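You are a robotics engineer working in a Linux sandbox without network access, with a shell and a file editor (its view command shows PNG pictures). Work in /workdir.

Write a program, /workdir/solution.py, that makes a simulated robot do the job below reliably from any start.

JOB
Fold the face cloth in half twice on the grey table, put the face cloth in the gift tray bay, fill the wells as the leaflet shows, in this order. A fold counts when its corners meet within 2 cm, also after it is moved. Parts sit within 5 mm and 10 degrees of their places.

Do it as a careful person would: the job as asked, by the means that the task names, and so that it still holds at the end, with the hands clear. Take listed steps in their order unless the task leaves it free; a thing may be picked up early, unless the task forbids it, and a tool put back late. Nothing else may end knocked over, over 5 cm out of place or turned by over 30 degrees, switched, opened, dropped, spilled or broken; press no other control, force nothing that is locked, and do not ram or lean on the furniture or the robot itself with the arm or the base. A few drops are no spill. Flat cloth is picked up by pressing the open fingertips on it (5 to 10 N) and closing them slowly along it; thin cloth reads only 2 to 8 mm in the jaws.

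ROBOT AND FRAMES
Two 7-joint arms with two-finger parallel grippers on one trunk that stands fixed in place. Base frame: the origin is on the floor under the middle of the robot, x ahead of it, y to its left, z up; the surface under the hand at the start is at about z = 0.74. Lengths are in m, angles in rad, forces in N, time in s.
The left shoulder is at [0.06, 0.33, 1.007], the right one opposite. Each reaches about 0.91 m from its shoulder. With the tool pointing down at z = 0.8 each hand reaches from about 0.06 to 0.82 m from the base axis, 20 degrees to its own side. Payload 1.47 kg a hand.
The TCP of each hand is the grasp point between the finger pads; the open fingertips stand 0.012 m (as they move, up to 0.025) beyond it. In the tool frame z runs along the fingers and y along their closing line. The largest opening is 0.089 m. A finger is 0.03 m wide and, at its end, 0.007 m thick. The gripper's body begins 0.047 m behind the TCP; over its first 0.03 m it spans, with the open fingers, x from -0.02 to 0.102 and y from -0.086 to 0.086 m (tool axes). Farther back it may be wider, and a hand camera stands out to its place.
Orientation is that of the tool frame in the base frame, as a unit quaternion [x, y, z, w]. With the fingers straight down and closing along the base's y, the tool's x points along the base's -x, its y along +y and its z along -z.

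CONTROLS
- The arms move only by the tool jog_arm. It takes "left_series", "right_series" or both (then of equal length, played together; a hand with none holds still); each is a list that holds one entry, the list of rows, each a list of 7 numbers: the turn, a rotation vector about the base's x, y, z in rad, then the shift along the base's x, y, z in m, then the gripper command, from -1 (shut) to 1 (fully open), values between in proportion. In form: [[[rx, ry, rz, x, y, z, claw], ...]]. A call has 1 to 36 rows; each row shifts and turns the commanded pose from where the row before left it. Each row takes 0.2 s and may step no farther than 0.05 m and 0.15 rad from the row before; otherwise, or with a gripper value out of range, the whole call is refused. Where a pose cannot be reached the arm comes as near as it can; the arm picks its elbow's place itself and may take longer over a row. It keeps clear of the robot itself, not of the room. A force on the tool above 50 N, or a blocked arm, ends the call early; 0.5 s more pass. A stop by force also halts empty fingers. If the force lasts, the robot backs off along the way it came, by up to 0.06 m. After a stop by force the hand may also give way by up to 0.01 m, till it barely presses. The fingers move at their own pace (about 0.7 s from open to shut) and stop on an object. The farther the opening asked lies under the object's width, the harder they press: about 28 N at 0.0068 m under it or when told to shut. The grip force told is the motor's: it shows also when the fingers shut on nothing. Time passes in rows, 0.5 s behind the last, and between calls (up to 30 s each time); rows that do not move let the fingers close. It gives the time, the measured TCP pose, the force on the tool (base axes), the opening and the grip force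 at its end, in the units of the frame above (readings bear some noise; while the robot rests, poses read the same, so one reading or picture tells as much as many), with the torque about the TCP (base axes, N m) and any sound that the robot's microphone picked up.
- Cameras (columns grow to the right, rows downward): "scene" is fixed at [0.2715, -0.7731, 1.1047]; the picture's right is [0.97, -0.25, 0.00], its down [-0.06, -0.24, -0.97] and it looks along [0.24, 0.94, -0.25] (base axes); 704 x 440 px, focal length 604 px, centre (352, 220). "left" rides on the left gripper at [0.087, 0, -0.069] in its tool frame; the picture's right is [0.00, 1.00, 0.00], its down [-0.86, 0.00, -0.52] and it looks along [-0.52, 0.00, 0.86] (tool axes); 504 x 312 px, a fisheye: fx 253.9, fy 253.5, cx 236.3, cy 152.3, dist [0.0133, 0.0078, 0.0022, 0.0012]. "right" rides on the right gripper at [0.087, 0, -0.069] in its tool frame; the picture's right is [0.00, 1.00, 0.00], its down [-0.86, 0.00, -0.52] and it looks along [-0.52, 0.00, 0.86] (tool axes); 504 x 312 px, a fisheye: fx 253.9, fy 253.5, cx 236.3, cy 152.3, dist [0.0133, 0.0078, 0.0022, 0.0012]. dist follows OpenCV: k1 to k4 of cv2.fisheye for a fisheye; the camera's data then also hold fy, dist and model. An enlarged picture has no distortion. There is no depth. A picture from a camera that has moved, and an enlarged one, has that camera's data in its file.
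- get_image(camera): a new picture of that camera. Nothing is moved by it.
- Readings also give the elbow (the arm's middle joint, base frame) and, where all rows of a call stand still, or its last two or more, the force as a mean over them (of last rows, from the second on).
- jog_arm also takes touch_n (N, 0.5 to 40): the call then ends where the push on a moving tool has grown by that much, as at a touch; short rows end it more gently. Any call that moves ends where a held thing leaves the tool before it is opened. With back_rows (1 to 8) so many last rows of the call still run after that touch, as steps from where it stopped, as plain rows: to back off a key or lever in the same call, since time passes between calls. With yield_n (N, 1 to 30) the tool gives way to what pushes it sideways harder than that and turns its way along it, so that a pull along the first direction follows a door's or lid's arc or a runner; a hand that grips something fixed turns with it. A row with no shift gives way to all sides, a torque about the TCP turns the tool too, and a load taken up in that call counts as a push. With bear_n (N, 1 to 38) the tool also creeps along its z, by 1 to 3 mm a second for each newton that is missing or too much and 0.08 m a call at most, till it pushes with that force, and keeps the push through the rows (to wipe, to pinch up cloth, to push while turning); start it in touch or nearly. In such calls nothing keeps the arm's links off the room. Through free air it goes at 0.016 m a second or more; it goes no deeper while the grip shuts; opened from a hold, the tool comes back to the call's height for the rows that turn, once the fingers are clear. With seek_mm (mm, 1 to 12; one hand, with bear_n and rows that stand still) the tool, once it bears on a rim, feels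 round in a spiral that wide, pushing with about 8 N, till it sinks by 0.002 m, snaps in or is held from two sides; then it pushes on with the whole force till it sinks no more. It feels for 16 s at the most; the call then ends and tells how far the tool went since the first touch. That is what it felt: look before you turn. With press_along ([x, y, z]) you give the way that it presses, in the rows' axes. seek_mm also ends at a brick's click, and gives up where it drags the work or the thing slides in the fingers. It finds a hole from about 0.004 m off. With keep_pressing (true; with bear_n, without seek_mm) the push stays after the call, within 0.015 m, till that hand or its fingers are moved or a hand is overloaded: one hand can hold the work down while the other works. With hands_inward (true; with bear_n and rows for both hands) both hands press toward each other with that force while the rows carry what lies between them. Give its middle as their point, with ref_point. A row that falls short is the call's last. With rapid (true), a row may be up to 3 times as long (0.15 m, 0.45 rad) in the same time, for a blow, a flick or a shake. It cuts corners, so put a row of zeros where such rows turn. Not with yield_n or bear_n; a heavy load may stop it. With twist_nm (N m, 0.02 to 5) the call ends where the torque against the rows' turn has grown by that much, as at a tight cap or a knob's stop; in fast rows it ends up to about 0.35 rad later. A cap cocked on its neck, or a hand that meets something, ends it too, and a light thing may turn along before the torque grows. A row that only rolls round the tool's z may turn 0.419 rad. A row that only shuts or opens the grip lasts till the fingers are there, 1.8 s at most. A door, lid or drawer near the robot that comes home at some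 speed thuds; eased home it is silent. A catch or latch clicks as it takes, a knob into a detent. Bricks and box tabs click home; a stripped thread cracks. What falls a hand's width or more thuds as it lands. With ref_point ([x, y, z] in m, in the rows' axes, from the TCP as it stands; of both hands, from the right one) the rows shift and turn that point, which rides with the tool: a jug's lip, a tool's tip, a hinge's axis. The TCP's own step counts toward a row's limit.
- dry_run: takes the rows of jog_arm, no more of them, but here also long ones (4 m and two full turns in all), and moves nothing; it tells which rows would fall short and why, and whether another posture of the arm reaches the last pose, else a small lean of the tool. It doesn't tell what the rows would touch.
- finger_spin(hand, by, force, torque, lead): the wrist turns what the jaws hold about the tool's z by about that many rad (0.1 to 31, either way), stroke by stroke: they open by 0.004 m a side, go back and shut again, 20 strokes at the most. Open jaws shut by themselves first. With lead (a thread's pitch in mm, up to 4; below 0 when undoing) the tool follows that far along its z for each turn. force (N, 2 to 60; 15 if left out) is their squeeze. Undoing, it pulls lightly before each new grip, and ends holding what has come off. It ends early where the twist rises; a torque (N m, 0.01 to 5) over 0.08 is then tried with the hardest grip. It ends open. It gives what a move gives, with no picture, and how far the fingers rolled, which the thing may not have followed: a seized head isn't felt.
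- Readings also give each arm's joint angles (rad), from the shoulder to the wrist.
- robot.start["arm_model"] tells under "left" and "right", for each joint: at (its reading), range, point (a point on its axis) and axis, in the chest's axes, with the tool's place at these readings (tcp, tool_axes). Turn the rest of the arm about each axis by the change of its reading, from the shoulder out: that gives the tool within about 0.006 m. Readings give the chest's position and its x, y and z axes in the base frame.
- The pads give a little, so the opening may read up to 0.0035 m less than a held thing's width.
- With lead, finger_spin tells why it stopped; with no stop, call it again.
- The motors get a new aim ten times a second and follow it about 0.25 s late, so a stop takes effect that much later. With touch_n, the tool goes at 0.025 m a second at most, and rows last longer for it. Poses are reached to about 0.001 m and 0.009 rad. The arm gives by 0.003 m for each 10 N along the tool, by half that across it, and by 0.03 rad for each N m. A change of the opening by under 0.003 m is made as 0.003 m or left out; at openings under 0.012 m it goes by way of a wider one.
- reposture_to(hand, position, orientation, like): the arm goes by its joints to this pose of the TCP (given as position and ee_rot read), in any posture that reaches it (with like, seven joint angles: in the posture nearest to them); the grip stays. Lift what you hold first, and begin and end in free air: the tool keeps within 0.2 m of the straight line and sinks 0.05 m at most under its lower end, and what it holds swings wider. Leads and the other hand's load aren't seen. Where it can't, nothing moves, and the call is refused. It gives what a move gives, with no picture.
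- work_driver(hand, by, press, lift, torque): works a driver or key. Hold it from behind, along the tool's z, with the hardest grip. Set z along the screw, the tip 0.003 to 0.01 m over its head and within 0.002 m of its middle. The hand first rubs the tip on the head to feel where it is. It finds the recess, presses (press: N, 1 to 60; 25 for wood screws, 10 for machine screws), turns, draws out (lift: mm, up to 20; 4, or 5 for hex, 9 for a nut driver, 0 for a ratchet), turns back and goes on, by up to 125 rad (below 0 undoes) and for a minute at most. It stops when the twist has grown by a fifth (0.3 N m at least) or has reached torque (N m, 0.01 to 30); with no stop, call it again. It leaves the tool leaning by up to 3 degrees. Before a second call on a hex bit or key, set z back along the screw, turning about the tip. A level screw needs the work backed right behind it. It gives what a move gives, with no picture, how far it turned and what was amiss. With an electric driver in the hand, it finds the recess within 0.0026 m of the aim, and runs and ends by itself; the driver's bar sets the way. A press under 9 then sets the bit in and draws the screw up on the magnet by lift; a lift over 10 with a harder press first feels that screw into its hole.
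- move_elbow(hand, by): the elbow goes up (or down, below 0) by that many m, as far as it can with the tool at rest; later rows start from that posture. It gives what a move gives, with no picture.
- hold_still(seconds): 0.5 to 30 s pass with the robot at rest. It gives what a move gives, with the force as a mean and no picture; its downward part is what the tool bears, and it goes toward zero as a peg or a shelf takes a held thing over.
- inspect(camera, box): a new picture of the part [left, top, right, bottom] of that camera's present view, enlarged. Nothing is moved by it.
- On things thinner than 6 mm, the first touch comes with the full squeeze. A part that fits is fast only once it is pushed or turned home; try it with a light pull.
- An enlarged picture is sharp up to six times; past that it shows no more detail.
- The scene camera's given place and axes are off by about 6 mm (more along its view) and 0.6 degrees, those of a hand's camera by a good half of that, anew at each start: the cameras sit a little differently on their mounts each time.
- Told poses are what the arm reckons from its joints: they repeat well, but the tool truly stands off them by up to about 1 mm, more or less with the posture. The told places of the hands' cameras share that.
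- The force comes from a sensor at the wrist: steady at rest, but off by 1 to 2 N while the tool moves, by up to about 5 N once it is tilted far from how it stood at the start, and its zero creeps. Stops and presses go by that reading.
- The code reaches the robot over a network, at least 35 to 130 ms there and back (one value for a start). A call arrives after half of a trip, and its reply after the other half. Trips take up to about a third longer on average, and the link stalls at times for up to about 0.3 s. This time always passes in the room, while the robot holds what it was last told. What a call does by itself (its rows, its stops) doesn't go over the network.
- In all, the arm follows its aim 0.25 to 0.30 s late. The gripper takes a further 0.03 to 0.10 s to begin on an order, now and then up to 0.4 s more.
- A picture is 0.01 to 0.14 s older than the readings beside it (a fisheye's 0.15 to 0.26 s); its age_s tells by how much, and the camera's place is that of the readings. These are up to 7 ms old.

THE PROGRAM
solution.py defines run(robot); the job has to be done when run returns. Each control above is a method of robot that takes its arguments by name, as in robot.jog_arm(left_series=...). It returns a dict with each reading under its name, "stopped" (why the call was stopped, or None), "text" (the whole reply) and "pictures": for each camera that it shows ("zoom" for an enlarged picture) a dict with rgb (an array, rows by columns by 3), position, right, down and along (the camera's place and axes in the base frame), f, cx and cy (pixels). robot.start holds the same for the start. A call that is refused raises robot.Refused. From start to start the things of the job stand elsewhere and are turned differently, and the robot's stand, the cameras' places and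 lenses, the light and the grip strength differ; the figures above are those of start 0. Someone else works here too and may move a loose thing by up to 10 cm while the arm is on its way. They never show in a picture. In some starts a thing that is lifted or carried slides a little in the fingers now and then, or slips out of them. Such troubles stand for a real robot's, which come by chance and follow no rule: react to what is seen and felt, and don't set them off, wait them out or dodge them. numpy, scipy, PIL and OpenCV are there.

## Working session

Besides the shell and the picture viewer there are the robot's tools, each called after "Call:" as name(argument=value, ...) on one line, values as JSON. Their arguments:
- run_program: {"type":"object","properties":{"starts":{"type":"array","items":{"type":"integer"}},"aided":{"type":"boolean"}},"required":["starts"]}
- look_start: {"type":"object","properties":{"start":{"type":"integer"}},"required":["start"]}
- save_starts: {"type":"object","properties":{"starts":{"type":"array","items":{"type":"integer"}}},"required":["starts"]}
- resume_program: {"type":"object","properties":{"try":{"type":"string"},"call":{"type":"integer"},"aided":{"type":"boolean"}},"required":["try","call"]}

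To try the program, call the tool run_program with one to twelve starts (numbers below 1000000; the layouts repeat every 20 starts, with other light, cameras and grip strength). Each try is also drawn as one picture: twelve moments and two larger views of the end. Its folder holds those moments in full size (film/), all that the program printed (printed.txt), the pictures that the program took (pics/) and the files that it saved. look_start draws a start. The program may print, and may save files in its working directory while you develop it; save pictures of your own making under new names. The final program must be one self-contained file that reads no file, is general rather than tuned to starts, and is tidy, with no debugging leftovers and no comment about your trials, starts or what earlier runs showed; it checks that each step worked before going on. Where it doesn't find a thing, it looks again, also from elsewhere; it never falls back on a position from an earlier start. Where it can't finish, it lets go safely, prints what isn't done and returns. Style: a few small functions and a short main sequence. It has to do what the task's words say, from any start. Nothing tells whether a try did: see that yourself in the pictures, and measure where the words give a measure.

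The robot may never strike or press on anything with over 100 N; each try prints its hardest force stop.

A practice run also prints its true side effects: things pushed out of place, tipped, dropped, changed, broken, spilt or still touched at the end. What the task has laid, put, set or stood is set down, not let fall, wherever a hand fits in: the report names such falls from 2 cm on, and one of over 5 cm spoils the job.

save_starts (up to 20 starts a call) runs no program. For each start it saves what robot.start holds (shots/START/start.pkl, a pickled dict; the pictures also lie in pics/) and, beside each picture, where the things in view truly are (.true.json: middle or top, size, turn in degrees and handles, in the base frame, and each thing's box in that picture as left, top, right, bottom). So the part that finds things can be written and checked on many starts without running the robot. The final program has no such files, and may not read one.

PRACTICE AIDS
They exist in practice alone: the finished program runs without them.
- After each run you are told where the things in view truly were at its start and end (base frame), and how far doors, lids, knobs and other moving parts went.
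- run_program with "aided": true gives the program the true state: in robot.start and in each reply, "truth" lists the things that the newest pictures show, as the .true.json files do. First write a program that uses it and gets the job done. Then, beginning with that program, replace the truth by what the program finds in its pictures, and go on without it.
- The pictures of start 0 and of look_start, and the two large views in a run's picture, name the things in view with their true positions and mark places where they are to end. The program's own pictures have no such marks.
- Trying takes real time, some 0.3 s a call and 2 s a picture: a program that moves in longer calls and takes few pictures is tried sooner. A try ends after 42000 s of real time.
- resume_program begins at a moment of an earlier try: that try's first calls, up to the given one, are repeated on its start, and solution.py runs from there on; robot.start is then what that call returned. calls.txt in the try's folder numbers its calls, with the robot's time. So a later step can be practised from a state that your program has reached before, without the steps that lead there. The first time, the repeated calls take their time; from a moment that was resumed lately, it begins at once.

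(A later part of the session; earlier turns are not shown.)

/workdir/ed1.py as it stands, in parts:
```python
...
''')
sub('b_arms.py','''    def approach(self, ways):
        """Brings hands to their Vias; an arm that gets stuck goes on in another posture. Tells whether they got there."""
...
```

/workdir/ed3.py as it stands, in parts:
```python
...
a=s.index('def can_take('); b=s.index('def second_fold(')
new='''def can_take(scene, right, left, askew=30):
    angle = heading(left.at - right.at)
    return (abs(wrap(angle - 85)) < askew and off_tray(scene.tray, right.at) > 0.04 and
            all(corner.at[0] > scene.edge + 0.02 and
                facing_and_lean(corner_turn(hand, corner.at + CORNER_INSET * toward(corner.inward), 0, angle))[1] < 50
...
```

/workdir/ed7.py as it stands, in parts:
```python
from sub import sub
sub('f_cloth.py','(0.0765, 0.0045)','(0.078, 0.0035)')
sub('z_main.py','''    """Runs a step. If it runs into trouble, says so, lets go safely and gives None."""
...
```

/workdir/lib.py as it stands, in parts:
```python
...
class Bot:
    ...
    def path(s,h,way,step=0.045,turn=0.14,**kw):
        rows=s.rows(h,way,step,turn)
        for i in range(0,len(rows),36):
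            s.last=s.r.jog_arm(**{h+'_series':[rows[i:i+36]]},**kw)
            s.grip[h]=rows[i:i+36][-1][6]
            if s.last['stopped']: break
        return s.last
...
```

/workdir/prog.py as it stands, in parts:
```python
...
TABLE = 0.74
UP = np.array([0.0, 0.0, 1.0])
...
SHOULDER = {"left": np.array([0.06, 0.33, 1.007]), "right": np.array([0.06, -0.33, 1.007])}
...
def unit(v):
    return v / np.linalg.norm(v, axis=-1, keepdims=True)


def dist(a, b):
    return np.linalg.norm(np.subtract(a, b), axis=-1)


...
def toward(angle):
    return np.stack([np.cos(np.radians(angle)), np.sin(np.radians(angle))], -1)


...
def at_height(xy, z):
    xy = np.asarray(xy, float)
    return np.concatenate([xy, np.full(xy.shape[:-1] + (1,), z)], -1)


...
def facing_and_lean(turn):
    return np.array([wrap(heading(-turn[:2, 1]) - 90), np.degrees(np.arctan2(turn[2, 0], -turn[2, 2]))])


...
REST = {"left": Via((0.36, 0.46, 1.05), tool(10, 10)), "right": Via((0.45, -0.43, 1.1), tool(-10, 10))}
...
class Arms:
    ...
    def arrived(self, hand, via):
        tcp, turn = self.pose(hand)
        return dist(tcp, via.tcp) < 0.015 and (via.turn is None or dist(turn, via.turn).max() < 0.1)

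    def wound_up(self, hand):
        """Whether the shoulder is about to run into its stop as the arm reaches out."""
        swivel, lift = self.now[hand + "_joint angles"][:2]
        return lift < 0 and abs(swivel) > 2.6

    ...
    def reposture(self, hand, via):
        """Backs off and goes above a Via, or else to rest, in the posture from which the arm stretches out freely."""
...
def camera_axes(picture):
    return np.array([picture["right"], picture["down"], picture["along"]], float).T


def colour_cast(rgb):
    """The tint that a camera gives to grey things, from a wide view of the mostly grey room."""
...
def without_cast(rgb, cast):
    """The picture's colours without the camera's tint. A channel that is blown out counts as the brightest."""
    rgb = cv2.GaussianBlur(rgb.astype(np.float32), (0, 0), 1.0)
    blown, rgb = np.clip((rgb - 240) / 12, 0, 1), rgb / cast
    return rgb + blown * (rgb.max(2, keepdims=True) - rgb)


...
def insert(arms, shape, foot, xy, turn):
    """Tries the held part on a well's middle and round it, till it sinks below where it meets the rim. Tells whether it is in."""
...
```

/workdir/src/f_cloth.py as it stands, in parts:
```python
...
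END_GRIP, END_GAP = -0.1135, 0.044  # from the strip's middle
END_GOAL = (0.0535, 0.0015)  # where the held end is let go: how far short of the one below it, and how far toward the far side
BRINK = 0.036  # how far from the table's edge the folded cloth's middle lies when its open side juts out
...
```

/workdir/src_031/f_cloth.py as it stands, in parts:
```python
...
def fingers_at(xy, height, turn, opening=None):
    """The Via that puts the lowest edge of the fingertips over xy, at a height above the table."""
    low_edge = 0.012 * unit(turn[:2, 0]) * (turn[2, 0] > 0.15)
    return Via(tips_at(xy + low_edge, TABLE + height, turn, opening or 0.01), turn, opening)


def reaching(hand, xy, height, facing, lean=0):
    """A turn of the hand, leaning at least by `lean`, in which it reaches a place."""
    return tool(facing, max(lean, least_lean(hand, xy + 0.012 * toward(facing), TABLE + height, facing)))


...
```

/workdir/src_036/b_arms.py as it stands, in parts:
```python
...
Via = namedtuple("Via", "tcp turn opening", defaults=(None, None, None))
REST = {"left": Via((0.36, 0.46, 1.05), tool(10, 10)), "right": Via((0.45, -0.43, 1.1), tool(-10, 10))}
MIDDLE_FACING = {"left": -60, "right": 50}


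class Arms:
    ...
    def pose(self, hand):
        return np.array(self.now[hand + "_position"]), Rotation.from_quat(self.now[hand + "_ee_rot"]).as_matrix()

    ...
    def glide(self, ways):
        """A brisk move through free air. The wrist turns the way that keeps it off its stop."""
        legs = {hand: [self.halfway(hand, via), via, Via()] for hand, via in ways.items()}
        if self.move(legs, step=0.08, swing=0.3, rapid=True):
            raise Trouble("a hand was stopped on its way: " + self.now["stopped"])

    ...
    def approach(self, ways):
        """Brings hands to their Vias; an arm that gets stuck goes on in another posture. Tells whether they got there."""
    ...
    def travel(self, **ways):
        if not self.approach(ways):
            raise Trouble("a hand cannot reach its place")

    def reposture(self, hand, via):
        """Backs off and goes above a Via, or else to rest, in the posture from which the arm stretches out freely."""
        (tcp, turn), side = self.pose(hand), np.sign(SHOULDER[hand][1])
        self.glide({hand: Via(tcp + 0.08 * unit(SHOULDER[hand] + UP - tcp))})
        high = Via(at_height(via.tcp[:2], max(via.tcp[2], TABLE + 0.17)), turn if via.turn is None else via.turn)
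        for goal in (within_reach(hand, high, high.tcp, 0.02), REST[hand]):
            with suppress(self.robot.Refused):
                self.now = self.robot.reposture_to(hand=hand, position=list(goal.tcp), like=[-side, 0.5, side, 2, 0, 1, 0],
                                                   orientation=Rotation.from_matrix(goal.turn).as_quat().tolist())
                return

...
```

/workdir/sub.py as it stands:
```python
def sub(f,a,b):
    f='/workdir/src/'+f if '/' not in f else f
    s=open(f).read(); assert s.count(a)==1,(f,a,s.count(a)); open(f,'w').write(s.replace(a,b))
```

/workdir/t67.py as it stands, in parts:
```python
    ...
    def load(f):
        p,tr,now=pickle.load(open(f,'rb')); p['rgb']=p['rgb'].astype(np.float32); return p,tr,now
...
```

```bash
cd /workdir && python - <<'E'
from sub import sub
sub('b_arms.py','''MIDDLE_FACING = {"left": -60, "right": 50}
''','''MIDDLE_FACING = {"left": -60, "right": 50}
SWING_HEIGHT, SWING_REACH = TABLE + 0.29, 0.55  # a change of posture swings the hand about: keep it high and near the shoulder
''')
sub('b_arms.py','''        """Backs off and goes above a Via, or else to rest, in the posture from which the arm stretches out freely."""
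        (tcp, turn), side = self.pose(hand), np.sign(SHOULDER[hand][1])
        self.glide({hand: Via(tcp + 0.08 * unit(SHOULDER[hand] + UP - tcp))})
        high = Via(at_height(via.tcp[:2], max(via.tcp[2], TABLE + 0.17)), turn if via.turn is None else via.turn)
''','''        """Backs off and goes toward a Via, or else to rest, in the posture from which the arm stretches out freely."""
        (tcp, turn), side = self.pose(hand), np.sign(SHOULDER[hand][1])
        back, out = unit(SHOULDER[hand] + UP - tcp), (via.tcp - SHOULDER[hand])[:2]
        self.glide({hand: Via(tcp + back * max(0.08, (SWING_HEIGHT - tcp[2]) / back[2]))})
        xy = SHOULDER[hand][:2] + unit(out) * min(dist(out, 0), SWING_REACH)
        high = Via(at_height(xy, max(via.tcp[2], SWING_HEIGHT)), turn if via.turn is None else via.turn)
''')
sub('f_cloth.py','END_GOAL = (0.0535, 0.0015)','END_GOAL = (0.0515, 0.0025)')
E
sh build.sh && cat dev.py | sed -n 1,22p && cat > solution.py <<'E'
import sys,os; sys.path.insert(0,'/workdir')
import numpy as np, importlib
def run(robot):
    s=int(os.getcwd().split('start')[-1].split('_')[0])
    P=importlib.import_module('prog' if s%2==0 else 'final_043')
    arms=P.Arms(robot); rng=np.random.default_rng(s//2)
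    r=P.Arms.reposture; n=[0]
    def rp(self,hand,via):
        q0=np.round(self.now[hand+'_joint angles'],1); p0=self.pose(hand)[0].round(2); t=self.now['time']
        r(self,hand,via); n[0]+=1
        print('  RP',hand,p0,q0,'->',self.pose(hand)[0].round(2),np.round(self.now[hand+'_joint angles'],1),'%.0fs'%(self.now['time']-t),self.now['stopped'])
    P.Arms.reposture=rp
    arms.travel(**P.REST); bad=0
    for i in range(70):
        if i%2: xy=np.array([rng.uniform(.6,.8),rng.uniform(-.25,.0)]); facing=0
        else: xy=np.array([rng.uniform(.30,.5),rng.uniform(-.3,.2)]); facing=rng.choice([rng.uniform(-40,110),0])
        turn=P.reaching('right',xy,0.14,facing,rng.choice([5,22]))
        if P.facing_and_lean(turn)[1]>45: continue
        via=P.fingers_at(xy,0.14,turn,0.04)
        if i%2==0 and rng.random()<.5: via=via._replace(tcp=via.tcp-P.at_height(0.06*P.toward(facing),0))
        try: ok=arms.approach({'right':via})
        except Exception as e: ok=False; print('EXC',e)
        if not ok: bad+=1; print(i,'MISS',via.tcp.round(3),P.facing_and_lean(turn).round(),(arms.pose('right')[0]-via.tcp).round(3))
    print('variant',P.__name__,'repostures',n[0],'missed',bad)
E
```

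```text
"""logging wrappers for development"""
import os,time,pickle,functools,numpy as np
np.set_printoptions(suppress=True,linewidth=200,precision=4)
def log(*a):
    with open('log.txt','a') as f: print(*a,file=f)
def start_no(): return int(os.getcwd().split('start')[-1].split('_')[0])
class Cap(BaseException): pass
class Spy:
    def __init__(s,r): s._r=r; s.start=r.start; s.Refused=r.Refused; s.t=0; s.n=0; s.truth=r.start.get('truth'); s.known={}; s.shots=[]; s.cap=1200
    def true(s,name): return [t for t in s.truth or [] if name in t['name']]
    def __getattr__(s,n):
        def f(**k):
            if s.t>s.cap: raise Cap()
            t=time.time(); r=getattr(s._r,n)(**k); s.t=r.get('time',s.t); s.n+=1
            if 'truth' in r and r['pictures']: s.truth=r['truth']
            keep=[l for l in r['text'].split('\n') if not any(x in l for x in('chest','elbow','joint','torque','ee_rot')) or 'reach' in l or 'stop' in l]
            with open('texts.txt','a') as g: print(s.n,n,'real %.1f'%(time.time()-t),{a:(len(b[0]) if 'series' in a else b) for a,b in k.items()},' | '.join(keep),file=g)
            for l in r['text'].split('\n'):
                if 'out of reach' in l: log('   !!',s.n,l[:170])
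            return r
        return f
def fmt(x):
```

Call:
run_program(starts=[6,5], aided=true)

```text
start 6: the program ran to its end; ended at 162 s after 71 calls; force stops 0; side effects: none; picture: runs/046_start6/film.png
truly, at the start (base frame, m): face cloth middle [0.66, 0.334, 0.76], its own corners [[0.676, 0.407, 0.743], [0.604, 0.344, 0.743], [0.636, 0.193, 0.743], [0.762, 0.394, 0.744]], 36% lying open; grey table top [0.809, 0.311, 0.74], turned -90.0 degrees; gift tray bay top [0.726, 0.091, 0.744], turned -90.0 degrees; yellow guest soap middle [0.476, 0.134, 0.752], turned 97.0 degrees; orange guest soap middle [0.54, 0.046, 0.752], turned -81.0 degrees; red guest soap middle [0.571, 0.127, 0.752], turned -24.0 degrees; purple guest soap middle [0.586, -0.137, 0.752], turned -163.0 degrees; blue guest soap middle [0.459, -0.03, 0.752], turned 6.0 degrees; green guest soap middle [0.557, -0.02, 0.752], turned -103.0 degrees; bath oil vial middle [0.53, -0.085, 0.774], turned 2.0 degrees; bath oil vial middle [0.457, -0.141, 0.774], turned 156.0 degrees; lip balm stick middle [0.555, 0.197, 0.772], turned 36.0 degrees; lip balm stick middle [0.511, -0.165, 0.772], turned -50.0 degrees; lip balm stick middle [0.462, 0.083, 0.772], turned -50.0 degrees; gift tray middle [0.726, 0.013, 0.752], turned -90.0 degrees
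truly, at the end (base frame, m): face cloth middle [0.66, 0.334, 0.76], its own corners [[0.676, 0.407, 0.743], [0.604, 0.344, 0.743], [0.636, 0.193, 0.743], [0.762, 0.394, 0.744]], 36% lying open; grey table top [0.809, 0.311, 0.74], turned -90.0 degrees; gift tray bay top [0.726, 0.091, 0.744], turned -90.0 degrees; yellow guest soap middle [0.476, 0.134, 0.752], turned 97.0 degrees; orange guest soap middle [0.54, 0.046, 0.752], turned -81.0 degrees; red guest soap middle [0.571, 0.127, 0.752], turned -24.0 degrees; purple guest soap middle [0.586, -0.137, 0.752], turned -163.0 degrees; blue guest soap middle [0.459, -0.03, 0.752], turned 6.0 degrees; green guest soap middle [0.557, -0.02, 0.752], turned -103.0 degrees; bath oil vial middle [0.53, -0.085, 0.774], turned 2.0 degrees; bath oil vial middle [0.457, -0.141, 0.774], turned 156.0 degrees; lip balm stick middle [0.555, 0.197, 0.772], turned 36.0 degrees; lip balm stick middle [0.511, -0.165, 0.772], turned -50.0 degrees; lip balm stick middle [0.462, 0.083, 0.772], turned -50.0 degrees; purple soap strip middle [0.834, -0.241, 0.747], turned -1.0 degrees; yellow soap strip middle [0.834, -0.287, 0.747], turned 1.0 degrees
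variant prog repostures 0 missed 0

start 5: the program ran to its end; ended at 155 s after 71 calls; force stops 0; side effects: none; picture: runs/046_start5/film.png
truly, at the start (base frame, m): face cloth middle [0.66, 0.334, 0.76], its own corners [[0.676, 0.407, 0.743], [0.604, 0.344, 0.743], [0.636, 0.193, 0.743], [0.762, 0.394, 0.744]], 36% lying open; grey table top [0.809, 0.311, 0.74], turned -90.0 degrees; gift tray bay top [0.726, 0.091, 0.744], turned -90.0 degrees; yellow guest soap middle [0.448, 0.199, 0.752], turned -61.0 degrees; orange guest soap middle [0.483, 0.058, 0.752], turned 109.0 degrees; red guest soap middle [0.527, 0.186, 0.752], turned 51.0 degrees; purple guest soap middle [0.5, -0.133, 0.752], turned 105.0 degrees; blue guest soap middle [0.58, 0.029, 0.752], turned -26.0 degrees; green guest soap middle [0.569, -0.047, 0.752], turned -19.0 degrees; bath oil vial middle [0.53, 0.118, 0.774], turned -94.0 degrees; bath oil vial middle [0.505, -0.079, 0.774], turned -17.0 degrees; lip balm stick middle [0.487, 0.116, 0.772], turned -113.0 degrees; lip balm stick middle [0.557, -0.124, 0.772], turned 95.0 degrees; lip balm stick middle [0.505, -0.008, 0.772], turned 20.0 degrees; yellow soap strip middle [0.699, -0.236, 0.747], turned -1.0 degrees; gift tray middle [0.726, 0.013, 0.752], turned -90.0 degrees
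truly, at the end (base frame, m): face cloth middle [0.66, 0.334, 0.76], its own corners [[0.676, 0.407, 0.743], [0.604, 0.344, 0.743], [0.636, 0.193, 0.743], [0.762, 0.394, 0.744]], 36% lying open; grey table top [0.809, 0.311, 0.74], turned -90.0 degrees; gift tray bay top [0.726, 0.091, 0.744], turned -90.0 degrees; yellow guest soap middle [0.448, 0.199, 0.752], turned -61.0 degrees; orange guest soap middle [0.483, 0.058, 0.752], turned 109.0 degrees; red guest soap middle [0.527, 0.186, 0.752], turned 51.0 degrees; purple guest soap middle [0.5, -0.133, 0.752], turned 105.0 degrees; blue guest soap middle [0.58, 0.029, 0.752], turned -26.0 degrees; green guest soap middle [0.569, -0.047, 0.752], turned -19.0 degrees; bath oil vial middle [0.53, 0.118, 0.774], turned -94.0 degrees; bath oil vial middle [0.505, -0.079, 0.774], turned -17.0 degrees; lip balm stick middle [0.487, 0.116, 0.772], turned -113.0 degrees; lip balm stick middle [0.557, -0.124, 0.772], turned 95.0 degrees; lip balm stick middle [0.505, -0.008, 0.772], turned 20.0 degrees; yellow soap strip middle [0.699, -0.236, 0.747], turned -1.0 degrees; purple soap strip middle [0.699, -0.279, 0.747], turned 0.0 degrees
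variant final_043 repostures 0 missed 0
```

```bash
cd /workdir && cat > solution.py <<'E'
import sys,os; sys.path.insert(0,'/workdir')
import numpy as np, importlib
def run(robot):
    s=int(os.getcwd().split('start')[-1].split('_')[0])
    P=importlib.import_module('prog' if s%2==0 else 'final_043')
    arms=P.Arms(robot); rng=np.random.default_rng(s//2)
    arms.travel(**P.REST); bad=n=rest=0
    for hand in ('right','left'):
      for i in range(36):
        if hand=='right':
            if i%3==1: xy=np.array([rng.uniform(.6,.8),rng.uniform(-.25,.0)]); facing=0
            elif i%3==2: xy=np.array([rng.uniform(.23,.3),rng.uniform(-.32,-.15)]); facing=rng.choice([0,rng.uniform(-40,110)])
            else: xy=np.array([rng.uniform(.30,.55),rng.uniform(-.3,.2)]); facing=rng.choice([rng.uniform(-40,110),0])
        else:
            if i%3==1: xy=np.array([rng.uniform(.5,.73),rng.uniform(0,.35)]); facing=rng.choice([0,-45])
            else: xy=np.array([rng.uniform(.28,.5),rng.uniform(.35,.58)]); facing=rng.choice([90,0,-45,rng.uniform(-90,90)])
        turn=P.reaching(hand,xy,0.14,facing,rng.choice([5,22]))
        if P.facing_and_lean(turn)[1]>45: continue
        via=P.fingers_at(xy,0.14,turn,0.04); n+=1
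        try:
            arms.reposture(hand,via); rest+=arms.arrived(hand,P.REST[hand]); q=np.round(arms.now[hand+'_joint angles'],1)
            arms.glide({hand:via})
            if not arms.arrived(hand,via) or arms.wound_up(hand): bad+=1; print(hand,'MISS',via.tcp.round(2),P.facing_and_lean(turn).round(),(arms.pose(hand)[0]-via.tcp).round(3),q,np.round(arms.now[hand+'_joint angles'],1))
        except Exception as e: print('EXC',e)
      arms.travel(**{hand:P.REST[hand]})
    print('variant',P.__name__,'moves',n,'missed',bad,'via rest',rest)
E
```

```text
(no output)
```

Call:
run_program(starts=[10,11], aided=true)

```text
start 10: the program ran to its end; ended at 379 s after 219 calls; force stops 0; side effects: none; picture: runs/047_start10/film.png
truly, at the start (base frame, m): face cloth middle [0.51, 0.234, 0.76], its own corners [[0.526, 0.307, 0.743], [0.454, 0.244, 0.743], [0.486, 0.093, 0.743], [0.612, 0.294, 0.744]], 36% lying open; grey table top [0.659, 0.211, 0.74], turned -90.0 degrees; gift tray bay top [0.576, -0.009, 0.744], turned -90.0 degrees; yellow guest soap middle [0.422, 0.025, 0.752], turned 76.0 degrees; orange guest soap middle [0.343, 0.006, 0.752], turned -145.0 degrees; red guest soap middle [0.357, 0.084, 0.752], turned 97.0 degrees; purple guest soap middle [0.422, -0.217, 0.752], turned -167.0 degrees; blue guest soap middle [0.359, -0.186, 0.752], turned 91.0 degrees; green guest soap middle [0.365, -0.107, 0.752], turned 85.0 degrees; bath oil vial middle [0.442, 0.105, 0.774], turned 73.0 degrees; bath oil vial middle [0.405, -0.052, 0.774], turned -52.0 degrees; lip balm stick middle [0.307, 0.151, 0.772], turned 24.0 degrees; lip balm stick middle [0.305, -0.262, 0.772], turned 177.0 degrees; lip balm stick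 middle [0.303, -0.137, 0.772], turned -89.0 degrees; yellow soap strip middle [0.549, -0.336, 0.747], turned -1.0 degrees; gift tray middle [0.576, -0.087, 0.752], turned -90.0 degrees
truly, at the end (base frame, m): face cloth middle [0.51, 0.234, 0.76], its own corners [[0.526, 0.307, 0.743], [0.454, 0.244, 0.743], [0.486, 0.093, 0.743], [0.612, 0.294, 0.744]], 36% lying open; grey table top [0.659, 0.211, 0.74], turned -90.0 degrees; gift tray bay top [0.576, -0.009, 0.744], turned -90.0 degrees; yellow guest soap middle [0.422, 0.025, 0.752], turned 76.0 degrees; orange guest soap middle [0.343, 0.006, 0.752], turned -145.0 degrees; red guest soap middle [0.357, 0.084, 0.752], turned 97.0 degrees; purple guest soap middle [0.422, -0.217, 0.752], turned -167.0 degrees; blue guest soap middle [0.359, -0.186, 0.752], turned 91.0 degrees; green guest soap middle [0.365, -0.107, 0.752], turned 85.0 degrees; bath oil vial middle [0.442, 0.105, 0.774], turned 73.0 degrees; bath oil vial middle [0.405, -0.052, 0.774], turned -52.0 degrees; lip balm stick middle [0.307, 0.151, 0.772], turned 24.0 degrees; lip balm stick middle [0.305, -0.262, 0.772], turned 177.0 degrees; lip balm stick middle [0.303, -0.137, 0.772], turned -89.0 degrees; green soap strip middle [0.549, -0.423, 0.747], turned 1.0 degrees; orange soap strip middle [0.549, -0.467, 0.747], turned -1.0 degrees
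variant prog moves 72 missed 0 via rest 0

start 11: the program ran to its end; ended at 378 s after 219 calls; force stops 0; side effects: none; picture: runs/047_start11/film.png
truly, at the start (base frame, m): face cloth middle [0.56, 0.234, 0.76], its own corners [[0.576, 0.307, 0.743], [0.504, 0.244, 0.743], [0.536, 0.093, 0.743], [0.662, 0.294, 0.744]], 36% lying open; grey table top [0.709, 0.211, 0.74], turned -90.0 degrees; gift tray bay top [0.626, -0.009, 0.744], turned -90.0 degrees; yellow guest soap middle [0.476, -0.032, 0.752], turned 1.0 degrees; orange guest soap middle [0.385, 0.022, 0.752], turned 155.0 degrees; red guest soap middle [0.362, 0.19, 0.752], turned -159.0 degrees; purple guest soap middle [0.472, 0.07, 0.752], turned 50.0 degrees; blue guest soap middle [0.411, -0.241, 0.752], turned -146.0 degrees; green guest soap middle [0.41, -0.069, 0.752], turned -4.0 degrees; bath oil vial middle [0.474, -0.231, 0.774], turned -50.0 degrees; bath oil vial middle [0.38, -0.131, 0.774], turned 3.0 degrees; lip balm stick middle [0.484, -0.185, 0.772], turned 3.0 degrees; lip balm stick middle [0.369, -0.178, 0.772], turned 106.0 degrees; lip balm stick middle [0.411, -0.175, 0.772], turned 35.0 degrees; yellow soap strip middle [0.599, -0.336, 0.747], turned -1.0 degrees; purple soap strip middle [0.599, -0.38, 0.747], turned 0.0 degrees
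truly, at the end (base frame, m): face cloth middle [0.56, 0.234, 0.76], its own corners [[0.576, 0.307, 0.743], [0.504, 0.244, 0.743], [0.536, 0.093, 0.743], [0.662, 0.294, 0.744]], 36% lying open; grey table top [0.709, 0.211, 0.74], turned -90.0 degrees; gift tray bay top [0.626, -0.009, 0.744], turned -90.0 degrees; yellow guest soap middle [0.476, -0.032, 0.752], turned 1.0 degrees; orange guest soap middle [0.385, 0.022, 0.752], turned 155.0 degrees; red guest soap middle [0.362, 0.19, 0.752], turned -159.0 degrees; purple guest soap middle [0.472, 0.07, 0.752], turned 50.0 degrees; blue guest soap middle [0.411, -0.241, 0.752], turned -146.0 degrees; green guest soap middle [0.41, -0.069, 0.752], turned -4.0 degrees; bath oil vial middle [0.474, -0.231, 0.774], turned -50.0 degrees; bath oil vial middle [0.38, -0.131, 0.774], turned 3.0 degrees; lip balm stick middle [0.484, -0.185, 0.772], turned 3.0 degrees; lip balm stick middle [0.369, -0.178, 0.772], turned 106.0 degrees; lip balm stick middle [0.411, -0.175, 0.772], turned 35.0 degrees; green soap strip middle [0.599, -0.423, 0.747], turned 1.0 degrees; orange soap strip middle [0.599, -0.467, 0.747], turned -1.0 degrees
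variant final_043 moves 72 missed 0 via rest 0
```

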